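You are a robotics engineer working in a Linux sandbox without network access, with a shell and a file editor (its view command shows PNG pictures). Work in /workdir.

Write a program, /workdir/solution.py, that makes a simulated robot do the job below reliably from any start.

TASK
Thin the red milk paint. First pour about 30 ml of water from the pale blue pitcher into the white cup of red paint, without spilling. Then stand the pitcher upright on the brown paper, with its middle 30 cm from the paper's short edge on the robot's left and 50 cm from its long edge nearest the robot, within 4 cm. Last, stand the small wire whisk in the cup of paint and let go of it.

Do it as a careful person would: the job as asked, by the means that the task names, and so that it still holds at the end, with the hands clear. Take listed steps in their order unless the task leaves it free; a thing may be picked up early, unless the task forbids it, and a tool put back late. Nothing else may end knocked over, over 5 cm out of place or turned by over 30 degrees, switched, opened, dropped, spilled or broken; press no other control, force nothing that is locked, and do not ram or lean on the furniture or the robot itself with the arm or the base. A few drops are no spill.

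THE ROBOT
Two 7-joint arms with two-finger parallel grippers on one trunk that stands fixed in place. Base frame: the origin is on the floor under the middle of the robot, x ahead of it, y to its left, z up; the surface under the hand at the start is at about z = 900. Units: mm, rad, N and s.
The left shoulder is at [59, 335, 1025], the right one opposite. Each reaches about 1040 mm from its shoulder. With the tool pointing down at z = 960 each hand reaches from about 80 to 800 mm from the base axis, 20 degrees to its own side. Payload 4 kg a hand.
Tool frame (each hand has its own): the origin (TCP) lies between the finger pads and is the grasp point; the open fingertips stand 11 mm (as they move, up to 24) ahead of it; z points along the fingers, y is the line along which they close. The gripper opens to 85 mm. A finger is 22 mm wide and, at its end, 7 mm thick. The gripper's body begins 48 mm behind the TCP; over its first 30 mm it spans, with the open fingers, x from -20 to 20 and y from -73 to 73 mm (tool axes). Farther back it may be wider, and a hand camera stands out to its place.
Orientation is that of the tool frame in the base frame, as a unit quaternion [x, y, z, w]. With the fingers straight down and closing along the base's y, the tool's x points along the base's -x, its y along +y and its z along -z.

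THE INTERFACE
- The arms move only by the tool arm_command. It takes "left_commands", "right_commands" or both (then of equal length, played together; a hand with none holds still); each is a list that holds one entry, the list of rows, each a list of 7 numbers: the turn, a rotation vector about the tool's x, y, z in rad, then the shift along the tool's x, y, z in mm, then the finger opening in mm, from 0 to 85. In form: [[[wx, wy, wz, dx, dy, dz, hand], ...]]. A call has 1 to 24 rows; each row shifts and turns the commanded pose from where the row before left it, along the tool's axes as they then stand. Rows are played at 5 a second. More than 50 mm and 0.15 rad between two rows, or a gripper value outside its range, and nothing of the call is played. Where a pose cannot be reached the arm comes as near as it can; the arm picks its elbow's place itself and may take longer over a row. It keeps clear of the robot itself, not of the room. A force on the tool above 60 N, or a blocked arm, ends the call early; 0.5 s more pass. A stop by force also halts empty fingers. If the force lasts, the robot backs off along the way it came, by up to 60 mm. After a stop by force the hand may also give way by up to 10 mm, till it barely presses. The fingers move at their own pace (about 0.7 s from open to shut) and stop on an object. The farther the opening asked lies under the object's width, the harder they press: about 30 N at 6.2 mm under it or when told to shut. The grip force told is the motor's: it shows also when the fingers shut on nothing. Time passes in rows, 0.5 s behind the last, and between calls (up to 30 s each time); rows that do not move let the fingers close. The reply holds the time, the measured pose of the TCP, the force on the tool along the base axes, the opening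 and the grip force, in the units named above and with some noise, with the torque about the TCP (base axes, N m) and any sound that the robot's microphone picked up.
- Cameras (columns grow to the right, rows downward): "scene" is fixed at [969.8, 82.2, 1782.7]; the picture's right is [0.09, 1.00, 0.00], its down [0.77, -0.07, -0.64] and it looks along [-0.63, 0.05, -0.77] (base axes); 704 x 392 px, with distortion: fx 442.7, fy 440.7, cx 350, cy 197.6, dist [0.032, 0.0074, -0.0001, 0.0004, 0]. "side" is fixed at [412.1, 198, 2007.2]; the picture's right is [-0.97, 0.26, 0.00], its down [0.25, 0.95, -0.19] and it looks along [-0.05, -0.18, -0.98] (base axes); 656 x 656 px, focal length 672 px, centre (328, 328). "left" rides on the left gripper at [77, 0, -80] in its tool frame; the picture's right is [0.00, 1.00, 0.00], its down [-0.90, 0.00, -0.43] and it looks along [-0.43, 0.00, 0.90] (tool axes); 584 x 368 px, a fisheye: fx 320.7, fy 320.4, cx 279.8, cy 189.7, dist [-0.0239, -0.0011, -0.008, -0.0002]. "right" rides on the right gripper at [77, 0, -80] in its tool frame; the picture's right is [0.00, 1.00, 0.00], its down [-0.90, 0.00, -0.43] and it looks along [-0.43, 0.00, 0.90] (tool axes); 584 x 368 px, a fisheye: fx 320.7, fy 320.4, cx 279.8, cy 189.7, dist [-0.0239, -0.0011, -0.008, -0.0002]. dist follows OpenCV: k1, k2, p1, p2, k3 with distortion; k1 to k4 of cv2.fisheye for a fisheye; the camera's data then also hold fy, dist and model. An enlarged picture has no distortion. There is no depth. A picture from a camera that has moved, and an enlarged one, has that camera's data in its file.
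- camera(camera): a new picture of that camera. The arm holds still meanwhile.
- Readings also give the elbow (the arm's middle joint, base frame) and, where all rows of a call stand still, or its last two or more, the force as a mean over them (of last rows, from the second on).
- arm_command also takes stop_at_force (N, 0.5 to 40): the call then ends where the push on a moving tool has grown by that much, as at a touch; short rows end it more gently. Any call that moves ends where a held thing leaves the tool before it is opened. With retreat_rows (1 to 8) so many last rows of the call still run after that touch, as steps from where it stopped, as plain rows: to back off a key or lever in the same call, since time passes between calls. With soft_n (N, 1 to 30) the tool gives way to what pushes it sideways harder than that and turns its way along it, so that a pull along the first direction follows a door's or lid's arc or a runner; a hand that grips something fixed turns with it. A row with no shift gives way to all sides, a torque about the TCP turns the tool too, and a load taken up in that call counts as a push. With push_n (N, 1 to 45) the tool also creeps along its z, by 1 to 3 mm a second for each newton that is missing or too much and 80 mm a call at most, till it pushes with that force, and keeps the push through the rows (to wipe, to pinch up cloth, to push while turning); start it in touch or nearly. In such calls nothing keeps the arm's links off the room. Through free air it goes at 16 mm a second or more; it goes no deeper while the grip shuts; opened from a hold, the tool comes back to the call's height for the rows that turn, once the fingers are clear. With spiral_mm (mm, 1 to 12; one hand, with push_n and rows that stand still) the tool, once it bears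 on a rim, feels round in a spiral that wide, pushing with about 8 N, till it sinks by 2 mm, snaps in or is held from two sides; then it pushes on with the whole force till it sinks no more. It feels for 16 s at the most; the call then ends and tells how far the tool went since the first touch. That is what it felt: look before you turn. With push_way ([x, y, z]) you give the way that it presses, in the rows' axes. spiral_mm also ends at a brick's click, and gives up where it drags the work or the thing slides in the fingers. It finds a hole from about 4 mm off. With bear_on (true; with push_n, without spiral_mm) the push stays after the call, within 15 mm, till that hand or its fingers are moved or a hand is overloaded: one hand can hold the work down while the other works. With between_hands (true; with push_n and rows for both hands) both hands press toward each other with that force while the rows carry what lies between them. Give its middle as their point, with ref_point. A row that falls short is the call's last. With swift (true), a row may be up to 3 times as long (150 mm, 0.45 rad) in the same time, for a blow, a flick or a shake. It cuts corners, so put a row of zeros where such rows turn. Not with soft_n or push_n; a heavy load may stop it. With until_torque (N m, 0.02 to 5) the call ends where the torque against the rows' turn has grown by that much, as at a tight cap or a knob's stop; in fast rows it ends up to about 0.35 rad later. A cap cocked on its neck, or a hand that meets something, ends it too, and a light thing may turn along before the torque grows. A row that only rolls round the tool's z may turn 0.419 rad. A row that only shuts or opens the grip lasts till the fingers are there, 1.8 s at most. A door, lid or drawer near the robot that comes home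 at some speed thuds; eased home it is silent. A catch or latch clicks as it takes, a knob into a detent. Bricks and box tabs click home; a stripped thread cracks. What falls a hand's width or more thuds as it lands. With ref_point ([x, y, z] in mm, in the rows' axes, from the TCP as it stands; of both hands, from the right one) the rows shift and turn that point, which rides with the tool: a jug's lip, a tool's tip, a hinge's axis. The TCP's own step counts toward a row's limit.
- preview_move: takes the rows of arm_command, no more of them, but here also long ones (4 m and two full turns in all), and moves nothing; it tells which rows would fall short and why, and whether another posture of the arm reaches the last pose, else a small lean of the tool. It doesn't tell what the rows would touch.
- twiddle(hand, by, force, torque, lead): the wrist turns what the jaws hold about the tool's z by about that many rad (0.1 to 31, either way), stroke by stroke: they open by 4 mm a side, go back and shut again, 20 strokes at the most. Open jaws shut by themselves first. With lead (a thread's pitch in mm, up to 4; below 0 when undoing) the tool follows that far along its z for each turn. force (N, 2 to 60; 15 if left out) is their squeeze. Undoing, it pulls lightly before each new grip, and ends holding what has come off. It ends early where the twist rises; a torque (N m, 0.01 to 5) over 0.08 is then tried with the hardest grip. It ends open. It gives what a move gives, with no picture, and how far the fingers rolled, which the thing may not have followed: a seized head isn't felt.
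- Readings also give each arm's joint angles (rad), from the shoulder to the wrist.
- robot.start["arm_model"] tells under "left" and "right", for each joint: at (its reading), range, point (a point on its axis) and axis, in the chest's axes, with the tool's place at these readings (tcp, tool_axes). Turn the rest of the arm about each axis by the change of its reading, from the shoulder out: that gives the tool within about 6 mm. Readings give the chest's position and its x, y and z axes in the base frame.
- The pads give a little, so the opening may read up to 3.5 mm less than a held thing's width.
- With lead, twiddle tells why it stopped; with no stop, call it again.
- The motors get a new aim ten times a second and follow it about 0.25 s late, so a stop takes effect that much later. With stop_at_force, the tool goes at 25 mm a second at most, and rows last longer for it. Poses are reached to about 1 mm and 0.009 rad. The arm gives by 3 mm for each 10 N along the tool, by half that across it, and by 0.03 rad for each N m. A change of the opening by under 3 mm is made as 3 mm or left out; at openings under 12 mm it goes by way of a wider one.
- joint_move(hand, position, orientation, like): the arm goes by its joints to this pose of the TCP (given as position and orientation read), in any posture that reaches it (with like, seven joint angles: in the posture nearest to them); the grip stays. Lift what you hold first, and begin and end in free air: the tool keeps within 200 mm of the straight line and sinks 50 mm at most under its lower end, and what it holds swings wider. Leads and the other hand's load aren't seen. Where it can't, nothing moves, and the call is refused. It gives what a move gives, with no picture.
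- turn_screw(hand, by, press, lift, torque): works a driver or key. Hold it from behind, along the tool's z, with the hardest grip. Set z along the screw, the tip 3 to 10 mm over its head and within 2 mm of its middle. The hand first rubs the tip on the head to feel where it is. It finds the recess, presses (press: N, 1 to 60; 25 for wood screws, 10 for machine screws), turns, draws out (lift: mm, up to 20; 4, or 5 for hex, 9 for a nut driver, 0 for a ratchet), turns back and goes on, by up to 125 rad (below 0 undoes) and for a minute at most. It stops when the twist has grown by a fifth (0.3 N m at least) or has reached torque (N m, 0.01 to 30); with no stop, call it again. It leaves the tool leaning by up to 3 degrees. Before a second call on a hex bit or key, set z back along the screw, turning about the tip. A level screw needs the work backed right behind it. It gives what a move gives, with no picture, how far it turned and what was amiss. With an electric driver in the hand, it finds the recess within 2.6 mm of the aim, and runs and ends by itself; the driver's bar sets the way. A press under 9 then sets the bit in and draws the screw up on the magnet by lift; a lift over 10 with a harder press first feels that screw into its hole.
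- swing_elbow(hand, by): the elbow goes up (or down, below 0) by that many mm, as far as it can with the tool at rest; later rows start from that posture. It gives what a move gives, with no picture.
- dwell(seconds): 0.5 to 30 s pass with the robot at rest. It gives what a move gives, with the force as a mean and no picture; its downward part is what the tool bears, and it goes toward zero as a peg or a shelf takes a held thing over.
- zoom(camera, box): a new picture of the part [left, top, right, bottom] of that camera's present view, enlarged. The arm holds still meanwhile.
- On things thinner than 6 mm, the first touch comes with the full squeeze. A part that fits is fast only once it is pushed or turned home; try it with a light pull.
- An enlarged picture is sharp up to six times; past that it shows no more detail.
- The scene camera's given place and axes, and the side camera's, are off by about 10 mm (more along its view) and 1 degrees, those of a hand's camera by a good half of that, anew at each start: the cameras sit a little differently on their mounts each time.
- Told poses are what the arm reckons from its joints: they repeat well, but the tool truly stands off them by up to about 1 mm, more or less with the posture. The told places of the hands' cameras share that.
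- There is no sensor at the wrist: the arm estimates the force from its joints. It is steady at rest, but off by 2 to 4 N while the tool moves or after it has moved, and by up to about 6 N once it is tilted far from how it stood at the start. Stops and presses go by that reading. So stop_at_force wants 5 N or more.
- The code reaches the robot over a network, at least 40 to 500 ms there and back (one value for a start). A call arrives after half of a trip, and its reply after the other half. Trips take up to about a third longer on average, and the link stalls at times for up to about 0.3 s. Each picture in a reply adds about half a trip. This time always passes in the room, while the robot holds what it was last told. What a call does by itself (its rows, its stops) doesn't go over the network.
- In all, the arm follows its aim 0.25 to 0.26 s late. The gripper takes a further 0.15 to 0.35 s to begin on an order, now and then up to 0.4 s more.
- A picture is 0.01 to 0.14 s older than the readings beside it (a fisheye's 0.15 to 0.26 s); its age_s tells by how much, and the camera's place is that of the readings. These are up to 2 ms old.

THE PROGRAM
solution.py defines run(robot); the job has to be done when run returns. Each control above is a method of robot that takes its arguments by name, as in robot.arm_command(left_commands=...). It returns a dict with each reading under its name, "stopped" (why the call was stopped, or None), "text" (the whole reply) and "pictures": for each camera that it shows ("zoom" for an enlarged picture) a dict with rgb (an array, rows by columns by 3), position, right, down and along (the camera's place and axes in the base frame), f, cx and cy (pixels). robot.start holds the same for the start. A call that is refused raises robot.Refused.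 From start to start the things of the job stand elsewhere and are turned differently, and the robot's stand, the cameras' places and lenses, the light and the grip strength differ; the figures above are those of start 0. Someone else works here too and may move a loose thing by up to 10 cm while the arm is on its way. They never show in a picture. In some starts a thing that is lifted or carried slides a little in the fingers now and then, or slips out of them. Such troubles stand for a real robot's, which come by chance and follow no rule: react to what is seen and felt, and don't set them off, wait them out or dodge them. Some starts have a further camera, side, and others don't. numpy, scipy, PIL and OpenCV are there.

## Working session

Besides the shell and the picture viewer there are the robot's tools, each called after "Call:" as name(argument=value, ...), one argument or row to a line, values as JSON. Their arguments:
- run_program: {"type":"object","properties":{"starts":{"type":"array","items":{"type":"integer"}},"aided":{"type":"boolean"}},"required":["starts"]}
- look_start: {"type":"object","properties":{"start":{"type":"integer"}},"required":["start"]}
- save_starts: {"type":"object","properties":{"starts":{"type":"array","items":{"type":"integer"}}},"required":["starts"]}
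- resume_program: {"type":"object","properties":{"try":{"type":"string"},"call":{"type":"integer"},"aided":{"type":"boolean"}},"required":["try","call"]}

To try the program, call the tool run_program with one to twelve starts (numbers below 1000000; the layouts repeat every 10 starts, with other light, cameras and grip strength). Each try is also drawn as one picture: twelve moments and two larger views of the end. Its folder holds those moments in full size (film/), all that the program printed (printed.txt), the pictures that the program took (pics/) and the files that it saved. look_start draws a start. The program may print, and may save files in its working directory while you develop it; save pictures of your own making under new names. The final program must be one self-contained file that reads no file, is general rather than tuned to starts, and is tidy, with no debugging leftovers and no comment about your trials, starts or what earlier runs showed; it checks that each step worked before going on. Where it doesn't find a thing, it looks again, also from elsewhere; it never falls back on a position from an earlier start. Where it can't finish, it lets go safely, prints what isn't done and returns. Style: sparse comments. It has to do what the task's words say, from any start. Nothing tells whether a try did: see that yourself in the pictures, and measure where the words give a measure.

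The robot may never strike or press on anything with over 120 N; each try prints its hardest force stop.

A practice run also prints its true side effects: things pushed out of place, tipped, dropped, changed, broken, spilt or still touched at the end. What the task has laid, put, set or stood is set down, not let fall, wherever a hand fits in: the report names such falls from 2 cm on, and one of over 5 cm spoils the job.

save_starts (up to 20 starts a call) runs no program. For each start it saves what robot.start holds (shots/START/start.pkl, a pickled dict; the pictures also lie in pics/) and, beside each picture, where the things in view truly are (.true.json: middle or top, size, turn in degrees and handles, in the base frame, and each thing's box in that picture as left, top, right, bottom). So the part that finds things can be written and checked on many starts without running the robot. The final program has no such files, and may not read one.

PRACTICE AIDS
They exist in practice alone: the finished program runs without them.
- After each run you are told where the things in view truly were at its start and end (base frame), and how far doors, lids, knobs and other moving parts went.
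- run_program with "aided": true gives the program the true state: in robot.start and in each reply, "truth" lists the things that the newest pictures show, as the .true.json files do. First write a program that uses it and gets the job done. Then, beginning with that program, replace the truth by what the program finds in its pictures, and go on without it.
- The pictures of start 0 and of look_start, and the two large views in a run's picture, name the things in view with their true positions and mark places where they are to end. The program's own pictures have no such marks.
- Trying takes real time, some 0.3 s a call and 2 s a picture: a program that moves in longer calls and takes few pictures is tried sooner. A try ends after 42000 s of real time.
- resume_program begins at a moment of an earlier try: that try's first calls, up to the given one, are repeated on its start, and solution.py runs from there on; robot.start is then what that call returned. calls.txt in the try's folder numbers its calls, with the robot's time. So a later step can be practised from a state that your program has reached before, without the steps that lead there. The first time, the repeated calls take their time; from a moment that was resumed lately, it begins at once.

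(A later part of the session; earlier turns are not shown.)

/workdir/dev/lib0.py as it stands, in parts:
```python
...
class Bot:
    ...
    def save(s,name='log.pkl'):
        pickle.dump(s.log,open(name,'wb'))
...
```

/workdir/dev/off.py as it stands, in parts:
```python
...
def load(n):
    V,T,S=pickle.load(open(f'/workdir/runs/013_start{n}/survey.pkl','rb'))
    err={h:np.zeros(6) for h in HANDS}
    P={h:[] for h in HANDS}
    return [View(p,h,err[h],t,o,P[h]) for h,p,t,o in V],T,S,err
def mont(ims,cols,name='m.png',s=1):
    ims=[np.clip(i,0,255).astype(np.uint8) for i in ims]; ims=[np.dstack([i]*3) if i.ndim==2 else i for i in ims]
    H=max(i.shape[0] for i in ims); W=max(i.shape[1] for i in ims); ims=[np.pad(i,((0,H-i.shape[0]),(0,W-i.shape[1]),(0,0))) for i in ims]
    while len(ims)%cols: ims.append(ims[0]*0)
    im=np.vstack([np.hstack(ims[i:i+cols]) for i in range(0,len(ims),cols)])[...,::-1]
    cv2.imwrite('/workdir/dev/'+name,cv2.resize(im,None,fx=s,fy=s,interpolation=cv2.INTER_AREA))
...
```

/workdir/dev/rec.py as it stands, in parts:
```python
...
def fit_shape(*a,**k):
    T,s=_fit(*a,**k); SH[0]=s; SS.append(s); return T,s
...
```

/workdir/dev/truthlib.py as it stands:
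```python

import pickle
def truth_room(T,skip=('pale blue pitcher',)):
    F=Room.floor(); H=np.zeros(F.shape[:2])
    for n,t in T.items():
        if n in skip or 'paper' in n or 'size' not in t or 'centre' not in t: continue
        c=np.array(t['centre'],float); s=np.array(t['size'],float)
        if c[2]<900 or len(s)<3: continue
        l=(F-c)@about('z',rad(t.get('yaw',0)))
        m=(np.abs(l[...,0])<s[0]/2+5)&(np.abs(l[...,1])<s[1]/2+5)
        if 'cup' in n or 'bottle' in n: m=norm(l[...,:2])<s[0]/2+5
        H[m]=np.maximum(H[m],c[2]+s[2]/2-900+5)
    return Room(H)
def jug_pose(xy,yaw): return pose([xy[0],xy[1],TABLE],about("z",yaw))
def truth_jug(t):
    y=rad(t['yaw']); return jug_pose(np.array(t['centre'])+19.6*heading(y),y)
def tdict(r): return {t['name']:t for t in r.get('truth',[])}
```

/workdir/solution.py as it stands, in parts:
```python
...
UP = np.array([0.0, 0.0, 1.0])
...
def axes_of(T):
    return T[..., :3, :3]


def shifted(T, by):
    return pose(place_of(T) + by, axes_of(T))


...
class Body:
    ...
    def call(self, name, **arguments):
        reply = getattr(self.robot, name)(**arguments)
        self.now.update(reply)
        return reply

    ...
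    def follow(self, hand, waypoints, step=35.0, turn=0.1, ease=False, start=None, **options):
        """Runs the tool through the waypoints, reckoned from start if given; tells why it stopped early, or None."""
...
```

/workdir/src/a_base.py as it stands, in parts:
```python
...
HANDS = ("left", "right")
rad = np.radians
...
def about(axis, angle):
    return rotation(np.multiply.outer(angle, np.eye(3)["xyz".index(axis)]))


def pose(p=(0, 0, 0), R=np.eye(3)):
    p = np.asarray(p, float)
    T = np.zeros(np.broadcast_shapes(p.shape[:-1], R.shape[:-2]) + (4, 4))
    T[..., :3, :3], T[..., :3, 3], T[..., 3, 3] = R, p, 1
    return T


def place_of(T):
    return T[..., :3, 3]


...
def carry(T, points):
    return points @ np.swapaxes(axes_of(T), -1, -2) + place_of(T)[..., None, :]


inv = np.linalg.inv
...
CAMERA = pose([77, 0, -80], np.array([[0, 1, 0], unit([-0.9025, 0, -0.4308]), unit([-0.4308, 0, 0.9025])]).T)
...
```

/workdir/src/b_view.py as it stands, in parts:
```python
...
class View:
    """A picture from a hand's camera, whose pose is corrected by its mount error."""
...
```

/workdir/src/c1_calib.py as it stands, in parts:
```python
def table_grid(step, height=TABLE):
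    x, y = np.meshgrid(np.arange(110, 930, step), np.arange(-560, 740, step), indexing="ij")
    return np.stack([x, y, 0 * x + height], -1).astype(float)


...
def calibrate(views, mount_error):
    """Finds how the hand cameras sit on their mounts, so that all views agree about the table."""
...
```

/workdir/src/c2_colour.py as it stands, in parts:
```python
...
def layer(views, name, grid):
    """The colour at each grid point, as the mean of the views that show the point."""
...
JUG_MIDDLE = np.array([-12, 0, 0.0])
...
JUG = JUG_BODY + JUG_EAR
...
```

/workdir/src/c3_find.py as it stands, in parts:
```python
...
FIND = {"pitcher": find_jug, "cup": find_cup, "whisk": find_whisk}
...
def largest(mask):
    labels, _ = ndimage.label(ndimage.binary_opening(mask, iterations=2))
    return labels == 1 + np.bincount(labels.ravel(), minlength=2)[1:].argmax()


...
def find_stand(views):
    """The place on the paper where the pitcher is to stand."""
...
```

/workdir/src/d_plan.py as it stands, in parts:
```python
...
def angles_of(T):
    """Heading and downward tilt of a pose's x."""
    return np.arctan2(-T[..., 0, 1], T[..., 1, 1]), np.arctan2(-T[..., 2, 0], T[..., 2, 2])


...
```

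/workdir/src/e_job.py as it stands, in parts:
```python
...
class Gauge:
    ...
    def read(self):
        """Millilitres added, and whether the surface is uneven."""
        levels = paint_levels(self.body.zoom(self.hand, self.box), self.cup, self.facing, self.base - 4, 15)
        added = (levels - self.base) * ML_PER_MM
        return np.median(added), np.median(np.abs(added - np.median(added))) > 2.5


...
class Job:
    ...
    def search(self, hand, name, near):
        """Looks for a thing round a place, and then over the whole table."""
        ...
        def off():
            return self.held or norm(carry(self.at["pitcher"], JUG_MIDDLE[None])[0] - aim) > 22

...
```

```bash
cd /workdir && cat dev/build.sh; cat dev/rec.py | head -120; cat dev/off.py | head -60; grep -l find_stand dev/*.py; cat runs/050_start193/pics/004_left.json
```

```text
#!/bin/sh
# build.sh dry|wet|final
cd /workdir; cat src/[a-e]*.py > solution.py
[ "$1" = dry ] && { echo "DRY=True"; cat dev/rec.py; } >> solution.py
[ "$1" = wet ] && { echo "DRY=False"; cat dev/rec.py; } >> solution.py
python3 -m py_compile solution.py && wc -l solution.py

import pickle,sys,time,traceback
np.set_printoptions(linewidth=200,suppress=True,precision=2)
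FL=[0,0]; LOG=[]; TRUTH={}; JOB=[]; VIEWS=[]
def tjug():
    t=TRUTH.get('pale blue pitcher'); return t and (np.array(t['centre'],float),t['yaw'],t['tilt'])
def say(*a): print('%5.1f'%JOB[0].body.now['time'],*a)
_call=Body.call
CALLS=[]
def call(self,name,**a):
    t0=time.time(); s0=self.now['time']; f=sys._getframe(1); st=[]
    while f and len(st)<7: st.append(f.f_code.co_name); f=f.f_back
    try: r=_call(self,name,**a); CALLS.append((s0,self.now['time'],time.time()-t0,name,[x for x in st if x not in('g','<lambda>','<listcomp>')]))
    except self.robot.Refused as e: say('REFUSED',name,str(e)[:120]); raise
    for t in r.get('truth',[]) or []: TRUTH[t['name']]=t
    if r.get('stopped'): say('STOP',name,str(r['stopped'])[:80])
    j=JOB[0]
    if j.hold is not None and j.unloaded is not None:
        f=self.force(j.holder)[2]-j.unloaded; z=self.tool(j.holder)[2,3]
        if abs(f-FL[0])>3 or abs(z-FL[1])>.7: say('Fz %.1f z %.1f'%(f,z),name,list(a)[-1]); FL[:]=f,z
    if 'sound' in r.get('text','') or 'heard' in r.get('text',''): say('SOUND',[l for l in r['text'].splitlines() if 'sound' in l or 'heard' in l])
    return r
Body.call=call
_view=Body.view
def view(self,camera,p):
    v=_view(self,camera,p); j=JOB[0]; f=sys._getframe(2); tag=f.f_code.co_name if f.f_code.co_name[0]!='<' else f.f_back.f_code.co_name
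    LOG.append(dict(tag=tag,time=self.now['time'],camera=camera,pic={**p,'rgb':cv2.imencode('.png',np.ascontiguousarray(p['rgb']))[1]},err=self.mount_error[camera],tools={h:self.tool(h) for h in HANDS},opening={h:self.opening(h) for h in HANDS},q={h:self.joints(h) for h in HANDS},truth=dict(TRUTH),at=dict(j.at),held=j.held,grip=j.grip,bearing=None if j.hold is None else j.hold.bearing))
    return v
Body.view=view
_fit=fit_shape; SH=[0]
SS=[]
def fit_shape(*a,**k):
    T,s=_fit(*a,**k); SH[0]=s; SS.append(s); return T,s
def errs(name,T):
    if name=='pitcher' and tjug():
        c,y,t=tjug(); yaw,tilt=angles_of(T); return 'err %s yaw %.1f tilt %.1f/%d'%(np.round((carry(T,np.array([[-19.6,0,78.]]))[0]-c)@about('z',yaw),1),np.degrees(wrap(yaw-rad(y))),np.degrees(np.arccos(min(T[2,2],1))),t)
    t=TRUTH.get({'cup':'paint cup','whisk':'mini whisk'}.get(name))
    if t: return 'err %s tilt %s'%(np.round(carry(T,np.array([[36.5 if name=='whisk' else 0,0,0]]))[0,:2]-t['centre'][:2],1),t['tilt'])
    return ''
def wrapm(cls,name,after=None,before=None):
    f=getattr(cls,name)
    def g(self,*a,**k):
        if before: before(self,*a)
        r=f(self,*a,**k)
        if after: after(self,r,*a)
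        return r
    setattr(cls,name,g)
D=lambda a:np.round(np.degrees(wrap(np.array(a)))).astype(int)
wrapm(Job,'__init__',lambda s,r,*a:JOB.append(s))
wrapm(Job,'survey',lambda s,r:say('survey',len(LOG),*[n+' '+errs(n,T) for n,T in s.at.items()],s.stand.round()))
wrapm(Job,'confirm',lambda s,r,h,n:say('confirm',n,errs(n,s.at[n]),'share %.2f'%SH[0] if n!='cup' else ''))
wrapm(Job,'search',lambda s,r,h,n,x:say('search',n,errs(n,s.at[n])),lambda s,h,n,x:say('searching',n,'share %.2f'%SH[0]))
wrapm(Job,'see_grip',lambda s,r,*h:say('grip',errs('pitcher',s.pose_of('pitcher')),'sh',(np.array(SS[-6:])*100).astype(int),'turn',np.degrees(rotvec(axes_of(s.grip@inv(s.taken)))).round(1),'mm %.1f'%norm(place_of(inv(s.taken)@s.grip)),'open',s.body.opening(s.worker),'z %.0f'%(place_of(s.pose_of('pitcher'))[2]-TABLE)))
G0=[None]
def _lv(s): G0[0]=s.grip
wrapm(Job,'level_jug',None,_lv)
wrapm(Job,'rated_holds',lambda s,r,J:say('holds',D(angles_of(J)[0]),D(r.bearing[:1]),r.merit[:1]))
wrapm(Job,'press',lambda s,r:say('press',D(s.hold.bearing),D(s.hold.pitch),s.body.force(s.holder),s.unloaded))
wrapm(Job,'travel',lambda s,r,h,w:say('travel',h,None if r is None else {k:(D(r[k]).tolist() if k in('yaw','handle','roll','bearing') else round(float(r[k]),2)) for k in('index','yaw','handle','roll','bearing','ease','cost') if k in r}) if r is None or 'index' in r else None)
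WAY=[None]
def _pl(s,r,n,*p):
    WAY[0]=r; say('way',n,{k:(D(r[k]).tolist() if k in('yaw','handle','roll') else round(float(r[k]),2)) for k in('yaw','swing','handle','roll','ease','cost') if k in r},'open',s.body.opening(s.worker))
wrapm(Job,'planned',_pl)
wrapm(Job,'set_down',lambda s,r,T:say('set down dz %.1f'%(place_of(s.body.tool(s.worker)@inv(s.grip))[2]-place_of(T)[2])))
wrapm(Job,'stand_whisk',lambda s,r:say('whisk share %.2f'%SH[0],TRUTH.get('mini whisk'),TRUTH.get('paint cup')))
def _rd(s,r):
    j=JOB[0]; c=TRUTH.get('paint cup',{}); say('gauge tilt %.1f'%np.degrees(angles_of(j.pose_of('pitcher'))[1]),'ml %.1f'%r[0]+'~'*int(r[1]),'Fz %.0f'%(j.body.force(j.holder)[2]-j.unloaded),j.body.opening(j.worker),c.get('centre'),c.get('tilt'),'real %.0f'%(time.time()-T0))
_read=Gauge.read
wrapm(Gauge,'read',_rd)
GA=[]
wrapm(Stream,'weigh',lambda s,r,t,*a:say('stream brink %.1f out %.1f churn %d beat %.1f'%(np.degrees(s.likely(s.brink)),s.likely(s.after(t)),s.likely(s.churns),2*t)))
wrapm(Stream,'settle',None,lambda s,a:say('SETTLE %.1f expected %.1f'%(a,s.likely(s.out))))
wrapm(Gauge,'__init__',lambda s,r,*a:(GA.append(s),say('base %.1f'%np.median(s.base))))
def _fin(s,r):
    if GA and s.hold is not None: say('FINAL ml %.1f'%_read(GA[0])[0],'reckoned %.1f'%s.poured)
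wrapm(Job,'stand_jug',_fin)
wrapm(Job,'free_cup',lambda s,r:say('freed real %.0f'%(time.time()-T0)))
if DRY:
    def meter(self,yaw):
        self.move(self.worker,[pouring(self.at['cup'],yaw,FIRST_TILT)@self.grip],5,turn=.02); g=Gauge(self.body,self.holder,self.at['cup'],self.hold.bearing)
        self.tilt=FIRST_TILT; self.tip(yaw,rad(44),.03); g.read(); self.tip(yaw,FIRST_TILT,.03); self.poured=30
    Job.meter=meter
_att=attempt
def attempt(*a):
    try: return _att(*a)
    except Exception as e:
        if not isinstance(e,Trouble): traceback.print_exc(file=sys.stdout)
        raise
_run=run
def run(robot):
    global T0
    T0=time.time(); out=sys.stdout; sys.stdout=open('out.txt','w',buffering=1)
    for t in robot.start.get('truth',[]) or []: TRUTH[t['name']]=t
    try: _run(robot)
    except Exception: traceback.print_exc(file=sys.stdout)
    finally:
        say('end real %.1f min'%((time.time()-T0)/60)); sys.stdout=out; pickle.dump(LOG,open('log.pkl','wb')); pickle.dump(CALLS,open('calls.pkl','wb'))
import pickle,sys,time,glob
for f in sorted(glob.glob('/workdir/src/[a-d]*.py')): exec(compile(open(f).read(),f,'exec'))
def load(n):
    V,T,S=pickle.load(open(f'/workdir/runs/013_start{n}/survey.pkl','rb'))
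    err={h:np.zeros(6) for h in HANDS}
    P={h:[] for h in HANDS}
    return [View(p,h,err[h],t,o,P[h]) for h,p,t,o in V],T,S,err
def mont(ims,cols,name='m.png',s=1):
    ims=[np.clip(i,0,255).astype(np.uint8) for i in ims]; ims=[np.dstack([i]*3) if i.ndim==2 else i for i in ims]
    H=max(i.shape[0] for i in ims); W=max(i.shape[1] for i in ims); ims=[np.pad(i,((0,H-i.shape[0]),(0,W-i.shape[1]),(0,0))) for i in ims]
    while len(ims)%cols: ims.append(ims[0]*0)
    im=np.vstack([np.hstack(ims[i:i+cols]) for i in range(0,len(ims),cols)])[...,::-1]
    cv2.imwrite('/workdir/dev/'+name,cv2.resize(im,None,fx=s,fy=s,interpolation=cv2.INTER_AREA))
def cal(n):
    V,T,S,err=load(n); E=pickle.load(open('/workdir/dev/errs.pkl','rb'))[n]
    for h in HANDS: err[h][:]=E[h]
    return V,T,S
exec(open('/workdir/dev/truthlib.py').read())
def rec(run):
    L=pickle.load(open(glob.glob('/workdir/runs/'+run)[0]+'/log.pkl','rb'))
    P={h:[] for h in HANDS}
    for e in L:
        e['v']=View({**e['pic'],'rgb':cv2.imdecode(e['pic']['rgb'],1)},e['camera'],e['err'],e['tools'][e['camera']],e['opening'][e['camera']],P[e['camera']])
    for e in L[:9]: tints(e['v'])
    return L
def label(im,t):
    im=np.ascontiguousarray(np.clip(im,0,255).astype(np.uint8)); cv2.putText(im,t,(4,22),0,.7,(255,255,0),2); return im
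def draw(im,v,T,shape,col=(255,0,0)):
    pts,_=outline(v,T,shape)
    for p in v.project(carry(T,pts)).clip(-9,2000): cv2.circle(im,tuple(p.astype(int)),1,col,-1)
    return im
dev/t19.py
dev/t26.py
{"position": [420.1, 449.6, 1309.3], "right": [0.9675, -0.146, 0.2064], "down": [-0.2141, -0.9073, 0.3619], "along": [0.1344, -0.3943, -0.909], "f": 320.7, "cx": 279.8, "cy": 189.7, "fy": 320.4, "dist": [-0.0239, -0.0011, -0.008, -0.0002], "model": "fisheye", "age_s": 0.179}
```

```bash
cd /workdir && cat > dev/t78.py <<'E'
exec(open('/workdir/dev/off.py').read())
import json,os,re
def survey_views(D,n=9):
    fs=sorted(f for f in glob.glob(D+'/pics/*.json') if re.search(r'/\d+_(left|right)\.json',f) and '/000_' not in f)[:n]
    err={h:np.zeros(6) for h in HANDS}; P={h:[] for h in HANDS}; V=[]
    for f in fs:
        p=json.load(open(f)); h='left' if 'left' in os.path.basename(f) else 'right'
        p['rgb']=cv2.imread(f[:-4]+'png')[...,::-1]
        told=pose(p['position'],np.array([p[k] for k in ('right','down','along')]).T)
        V.append(View(p,h,err[h],told@inv(CAMERA),0.0,P[h]))
    return V,err
if __name__=='__main__':
    V,err=survey_views('runs/050_start193')
    calibrate(V,err); print(err)
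    found={n:f(V) for n,f in FIND.items()}; print({n:place_of(T).round() for n,T in found.items()})
    print(find_stand(V)); print(V[0].paper_tints,V[-1].paper_tints)
    mont([v.rgb for v in V],3,'m1.png')
    grid=table_grid(4.0)-[30,0,0]
    ims=[]
    for v in V:
        p,s=layer([v],'paper',grid); ims.append(np.dstack([p*255,p*255,np.maximum(p*255,~s*120)]))
    p,s=layer(V,'paper',grid); ims.append(p*255); ims.append(largest(p>.5)*255.)
    mont(ims,4,'m2.png',1.3)
E
python3 dev/t78.py
```

```text
{'left': array([-3.30178807e+00, -4.37792695e+00, -1.18143042e+00,  1.17348193e-03,
       -4.05522470e-03,  1.09446162e-02]), 'right': array([-3.48302923e+00, -8.92873765e+00,  2.37197593e+00,  1.17256749e-02,
        1.20691958e-03, -3.05632992e-03])}
{'pitcher': array([660., 225., 900.]), 'cup': array([ 196., -195.,  900.]), 'whisk': array([281., -93., 908.])}
[663.52489617  21.87019664 900.        ]
[array([0.08269676, 0.14314523, 5.0844045 ], dtype=float32), array([0.08020391, 0.13736904, 4.994798  ], dtype=float32), array([0.08524887, 0.14389172, 4.95144   ], dtype=float32), array([0.07982828, 0.13646685, 4.999733  ], dtype=float32)] [array([0.08695767, 0.13297641, 5.01305   ], dtype=float32), array([0.08840163, 0.13184178, 4.915325  ], dtype=float32), array([0.08524451, 0.12845288, 4.9716873 ], dtype=float32), array([0.07745996, 0.11762668, 5.030063  ], dtype=float32), array([0.06337544, 0.09552964, 5.047068  ], dtype=float32)]
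```

View /workdir/dev/m1.png

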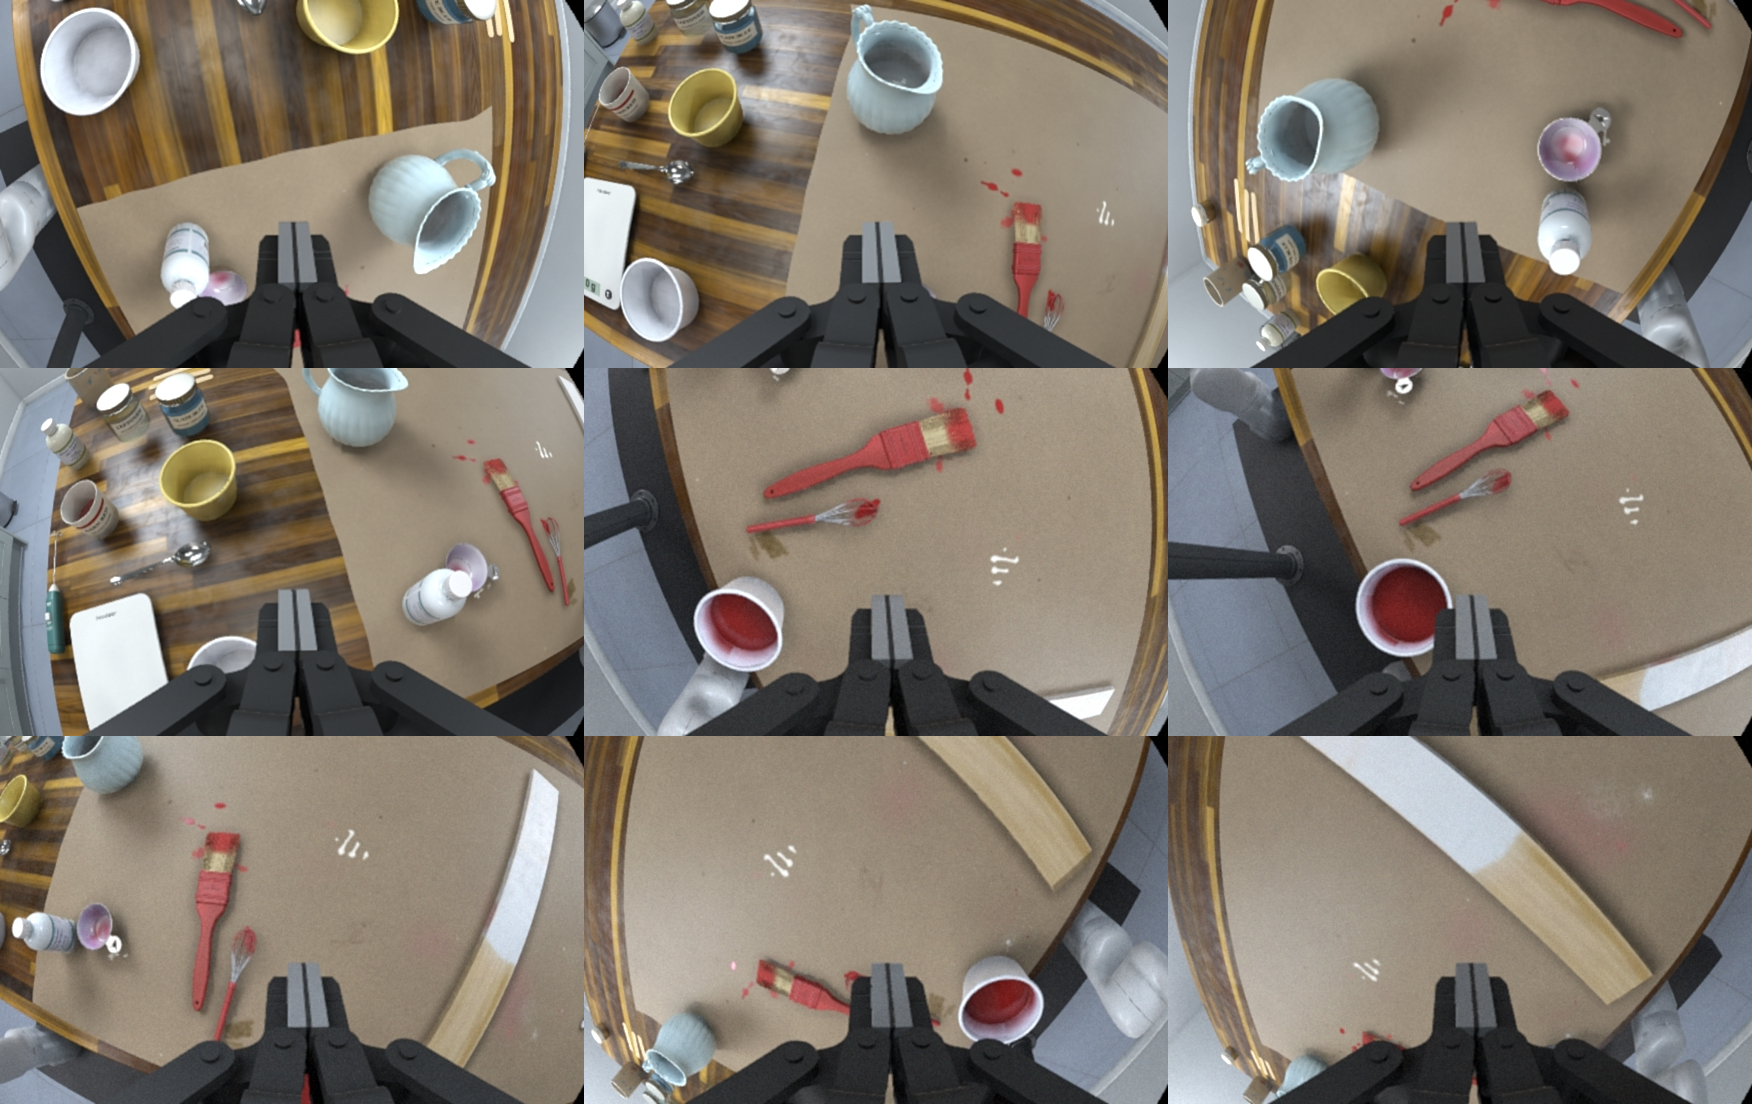

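View /workdir/dev/m2.png

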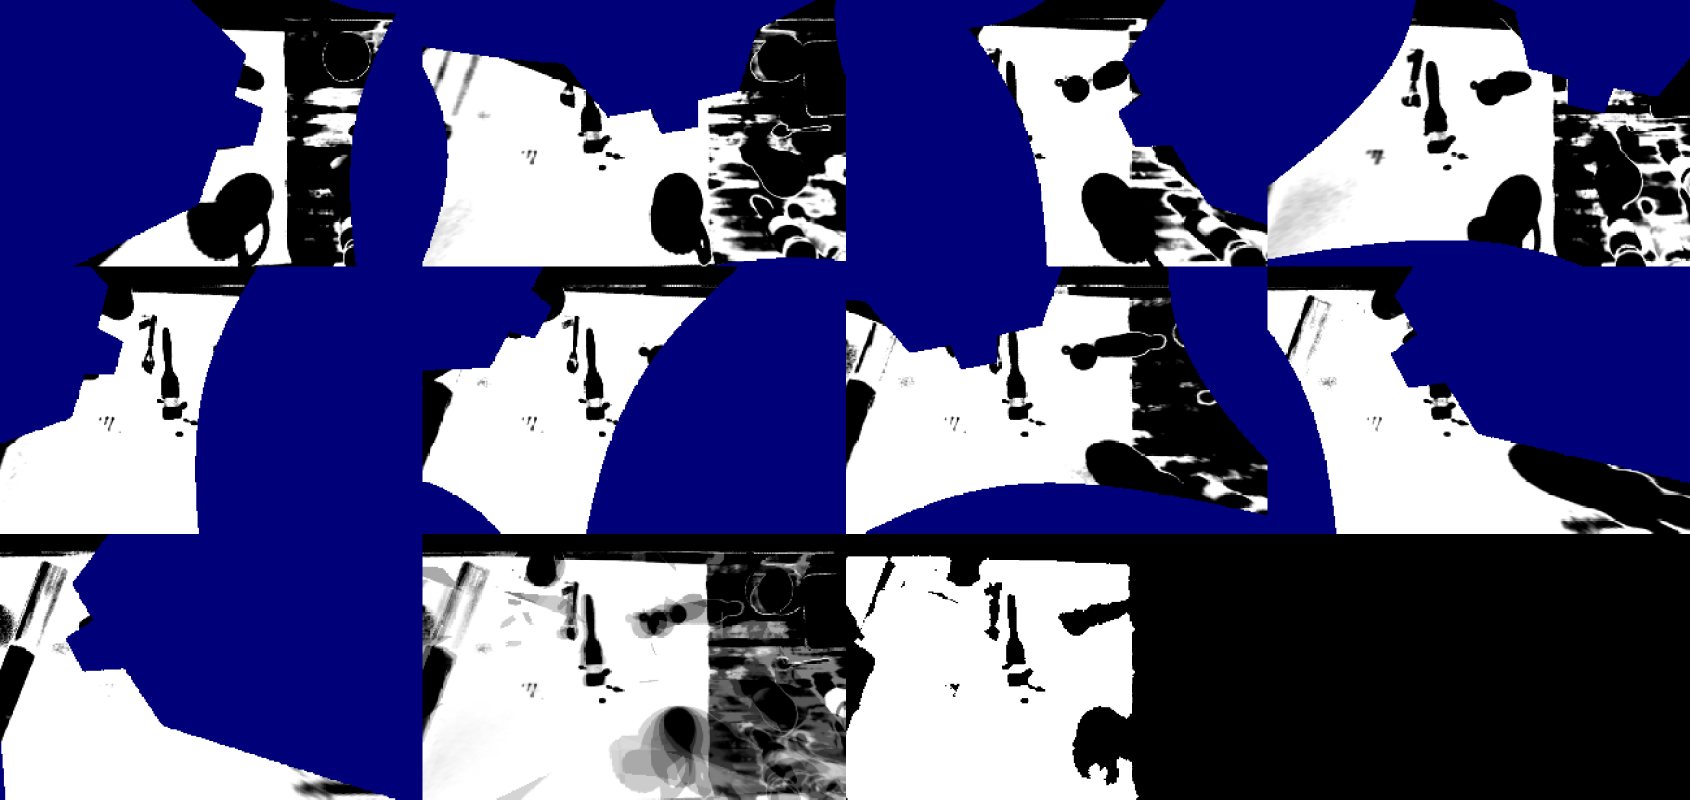

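```bash
cd /workdir && cat > dev/t79.py <<'E'
__name__='x'; exec(open('/workdir/dev/t78.py').read())
D='runs/050_start193'
V,err=survey_views(D); calibrate(V,err); find_stand(V)
def lv(n,op):
    f=D+'/pics/'+n+'.json'; p=json.load(open(f)); h=n[4:]; p['rgb']=cv2.imread(f[:-4]+'png')[...,::-1]
    told=pose(p['position'],np.array([p[k] for k in ('right','down','along')]).T)
    return View(p,h,err[h],told@inv(CAMERA),op,[v for v in V if v.camera==h][0].paper_tints)
v=lv('170_left',85)
print(place_of(v.tool))
for name,mid in (('goal',(655,24)),('end',(598,-19))):
    R=about('z',rad(6)); T=pose(np.r_[mid,900]-R@JUG_MIDDLE,R)
    T2,s=fit_shape([v],'blue',JUG,T,[15,15,0,0,0,.2]); print(name,carry(T2,JUG_MIDDLE[None]).round(),np.degrees(angles_of(T2)[0]),s)
E
python3 dev/t79.py; python3 - <<'E'
from PIL import Image
d='/workdir/runs/050_start193/film/'
a,b=Image.open(d+'10_281s.png'),Image.open(d+'11_329s.png'); print(a.size)
W=Image.new('RGB',(a.width*2,a.height)); W.paste(a,(0,0)); W.paste(b,(a.width,0)); W.save('/workdir/dev/m3.png')
E
```

```text
[ 597.30390321   12.63212423 1035.13540021]
goal [[654.  26. 900.]] 5.160302347042754 0.865546218487395
end [[594. -40. 900.]] -9.286406096204107 0.41214057507987223
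(640, 400)
```

View /workdir/dev/m3.png

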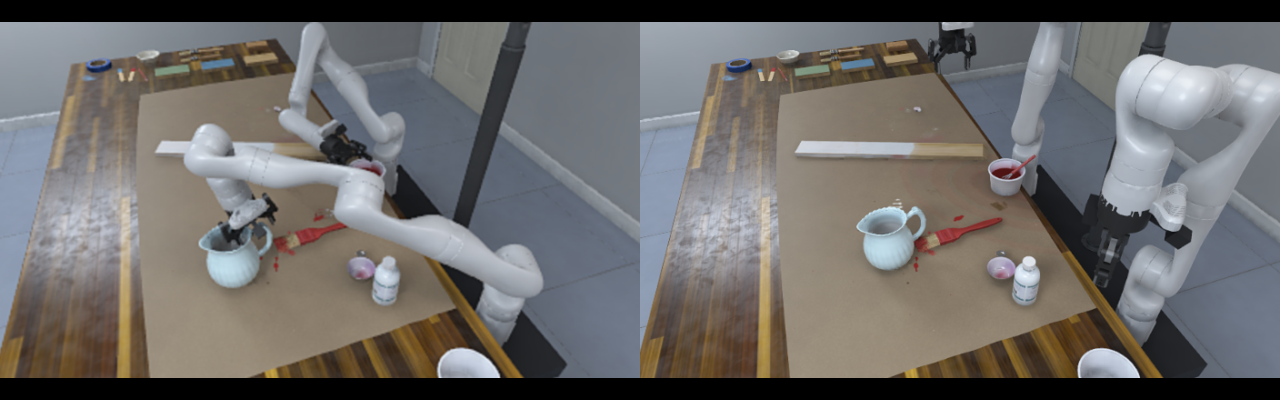

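```bash
cd /workdir && cat src/[a-e]*.py > solution.py && cat >> solution.py <<'E'

def run(robot):
    np.set_printoptions(suppress=True, precision=2)
    print(robot.start.get("stopped"), robot.start["text"])
    body = Body(robot)
    body.asked["left"] = 85.0
    def tell(r):
        print(r.get("stopped"), body.now["left_position"], body.now["left_contact_force"], np.array(body.now["left_joint angles"]), [(t["centre"], t["yaw"], t["tilt"]) for t in r.get("truth", []) if "pitcher" in t["name"]])
    tell(body.call("camera", camera="scene"))
    tool = body.tool("left")
    print(axes_of(tool), body.arms["left"].low, body.arms["left"].high)
    print(body.call("preview_move", left_commands=[[[0, 0, 0, 0, 0, -10, 85]] * 5])["text"])
    print(body.follow("left", [tool @ pose([0, 0, -10]), shifted(tool @ pose([0, 0, -10]), 40 * UP)], 12), body.now["text"])
    tell(body.call("camera", camera="scene"))
E
```

```text
(no output)
```

Call:
resume_program(
  try="050_start193",
  call=142,
  aided=true,
)

```text
start 193: the program ran to its end; ended at 285 s after 4 calls; force stops 0; side effects: paint cup is still touched; picture: runs/051_start193/film.png
truly, at the start (base frame, mm): pale blue pitcher middle [673.0, 237.0, 978.0], turned -136.0 degrees; paint cup middle [195.0, -198.0, 938.0], turned 92.0 degrees; papered table top top [540.0, -400.0, 900.0], turned -90.0 degrees; mini whisk middle [316.0, -99.0, 912.0], turned -6.0 degrees; white mixing cup middle [280.0, 495.0, 938.0], turned -90.0 degrees; kitchen scale tare button middle [238.0, 629.0, 919.0], slid to -0.0 (shut 0.0, open 2.0); powder spoon middle [475.0, 600.0, 909.0], turned -87.0 degrees; kitchen scale middle [320.0, 690.0, 909.0], turned -86.0 degrees; bottle cap middle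 [326.0, 223.0, 1030.0], turned -28.0 degrees; yellow mixing cup middle [580.0, 500.0, 938.0], turned -90.0 degrees; mixer switch middle [424.0, 822.0, 933.0], slid to 0.0 (shut 0.0, open 12.0); bonding agent bottle middle [326.0, 223.0, 967.0], turned -28.0 degrees; powder tub middle [590.0, 710.0, 943.0], turned -55.0 degrees; two-inch paint brush middle [405.0, -43.0, 907.0], turned 4.0 degrees; cordless paint mixer middle [423.0, 822.0, 915.0], turned -90.0 degrees
truly, at the end (base frame, mm): pale blue pitcher middle [647.0, 26.0, 978.0], turned 5.0 degrees; paint cup middle [194.0, -198.0, 938.0], turned 92.0 degrees; papered table top top [540.0, -400.0, 900.0], turned -90.0 degrees; mini whisk middle [316.0, -99.0, 912.0], turned -6.0 degrees; two-inch paint brush middle [405.0, -43.0, 907.0], turned 4.0 degrees; used measuring scoop middle [356.0, 131.0, 918.0], turned -90.0 degrees; bottle cap middle [326.0, 223.0, 1030.0], turned -28.0 degrees; bonding agent bottle middle [326.0, 223.0, 967.0], turned -28.0 degrees; kraft paper sheet middle [534.0, -416.0, 900.0], its own corners [[172.0, 311.0, 900.0], [165.0, -1139.0, 900.0], [887.0, -1144.0, 900.0], [888.0, 335.0, 900.0]], 100% lying open; half-painted board middle [504.0, -524.0, 910.0], turned -21.0 degrees
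truly, parts that move: kitchen scale tare button slides from 0 (shut) to 2 (open) mm: -0 at the start, -0 to -0 on the way, -0 at the end; mixer switch slides from 0 (shut) to 12 (open) mm: 0 at the start, 0 to 0 on the way, 0 at the end
rce: [0.2, 0.5, -1.4]
left_moment: [-0.17, 0.34, 0.13]
left_opening: 85.2
left_finger_force: 0.1
left_joint angles: [0.387, 1.096, -0.367, 0.12, 0.056, 2.065, -2.381]
left_elbow: [408.0, 193.9, 1218.9]
left hand out of reach, approached as far as the arm can: row 2 (row 2: joint 6 at its end (1 is at the shoulder); short by 8.0 mm and 0.0 rad)
right_position: [205.5, -215.7, 985.7]
right_orientation: [0.374, 0.654, 0.33, -0.569]
right_contact_force: [0.0, 0.9, 19.0]
right_still pressing with: 19.1
right_moment: [0.11, 0.05, 0.02]
right_opening: 85.7
right_finger_force: 0.6
right_joint angles: [1.934, -1.089, 2.108, 2.262, -0.222, 1.21, 2.276]
right_elbow: [205.0, -670.9, 1225.2]
left joints allow a turn about the tool's z of: [5.411, -0.698]
chest position: [-0.2, 0.2, 1024.8]
chest axes: [[1.0, 0.0, 0.0001], [0.0, 1.0, -0.0002], [-0.0001, 0.0002, 1.0]]
None [597.5, 13.2, 1036.1] [0.2, 0.5, -1.4] [ 0.39  1.1  -0.37  0.12  0.06  2.06 -2.38] [([647.0, 26.0, 978.0], 5.0, 0)]
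[[-0.26  0.93 -0.24]
 [ 0.96  0.23 -0.17]
 [-0.1  -0.27 -0.96]] [-3.05 -2.2  -3.05  0.03 -3.05 -2.04 -3.05] [3.05 2.2  3.05 2.53 3.05 2.04 3.05]
left hand would fall short: row 1, 2, 3, 4, 5 (row 1: joint 6 at its end (1 is at the shoulder); short by 6.0 mm and 0.0 rad; no clear posture reaches the last pose from here; it does with the tool turned by [0.14, -0.506, 0.052] rad about the base axes)
out of reach time: 284.6
left_position: [597.5, 14.5, 1040.3]
left_orientation: [0.605, 0.783, -0.14, -0.039]
left_contact_force: [0.3, 1.7, -0.6]
left_moment: [-0.29, 0.29, 0.2]
left_opening: 85.2
left_finger_force: 0.1
left_joint angles: [0.379, 1.075, -0.368, 0.157, 0.056, 2.042, -2.379]
left_elbow: [404.9, 199.2, 1226.9]
left hand out of reach, approached as far as the arm can: row 1 (row 1: joint 6 at its end (1 is at the shoulder); short by 6.0 mm and 0.0 rad)
right_position: [205.6, -215.8, 985.6]
right_orientation: [0.374, 0.653, 0.33, -0.569]
right_contact_force: [-0.1, 0.9, 18.9]
right_still pressing with: 19.1
right_moment: [0.11, 0.02, 0.03]
right_opening: 85.7
right_finger_force: 0.1
right_joint angles: [1.934, -1.089, 2.108, 2.262, -0.222, 1.21, 2.276]
right_elbow: [205.0, -670.9, 1225.2]
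left joints allow a turn about the tool's z of: [5.411, -0.698]
chest position: [-0.2, 0.1, 1024.8]
chest axes: [[1.0, 0.0, 0.0001], [0.0, 1.0, -0.0002], [-0.0001, 0.0002, 1.0]]
None [597.5, 14.5, 1040.3] [0.3, 1.7, -0.6] [ 0.38  1.07 -0.37  0.16  0.06  2.04 -2.38] [([647.0, 26.0, 978.0], 5.0, 0)]
```

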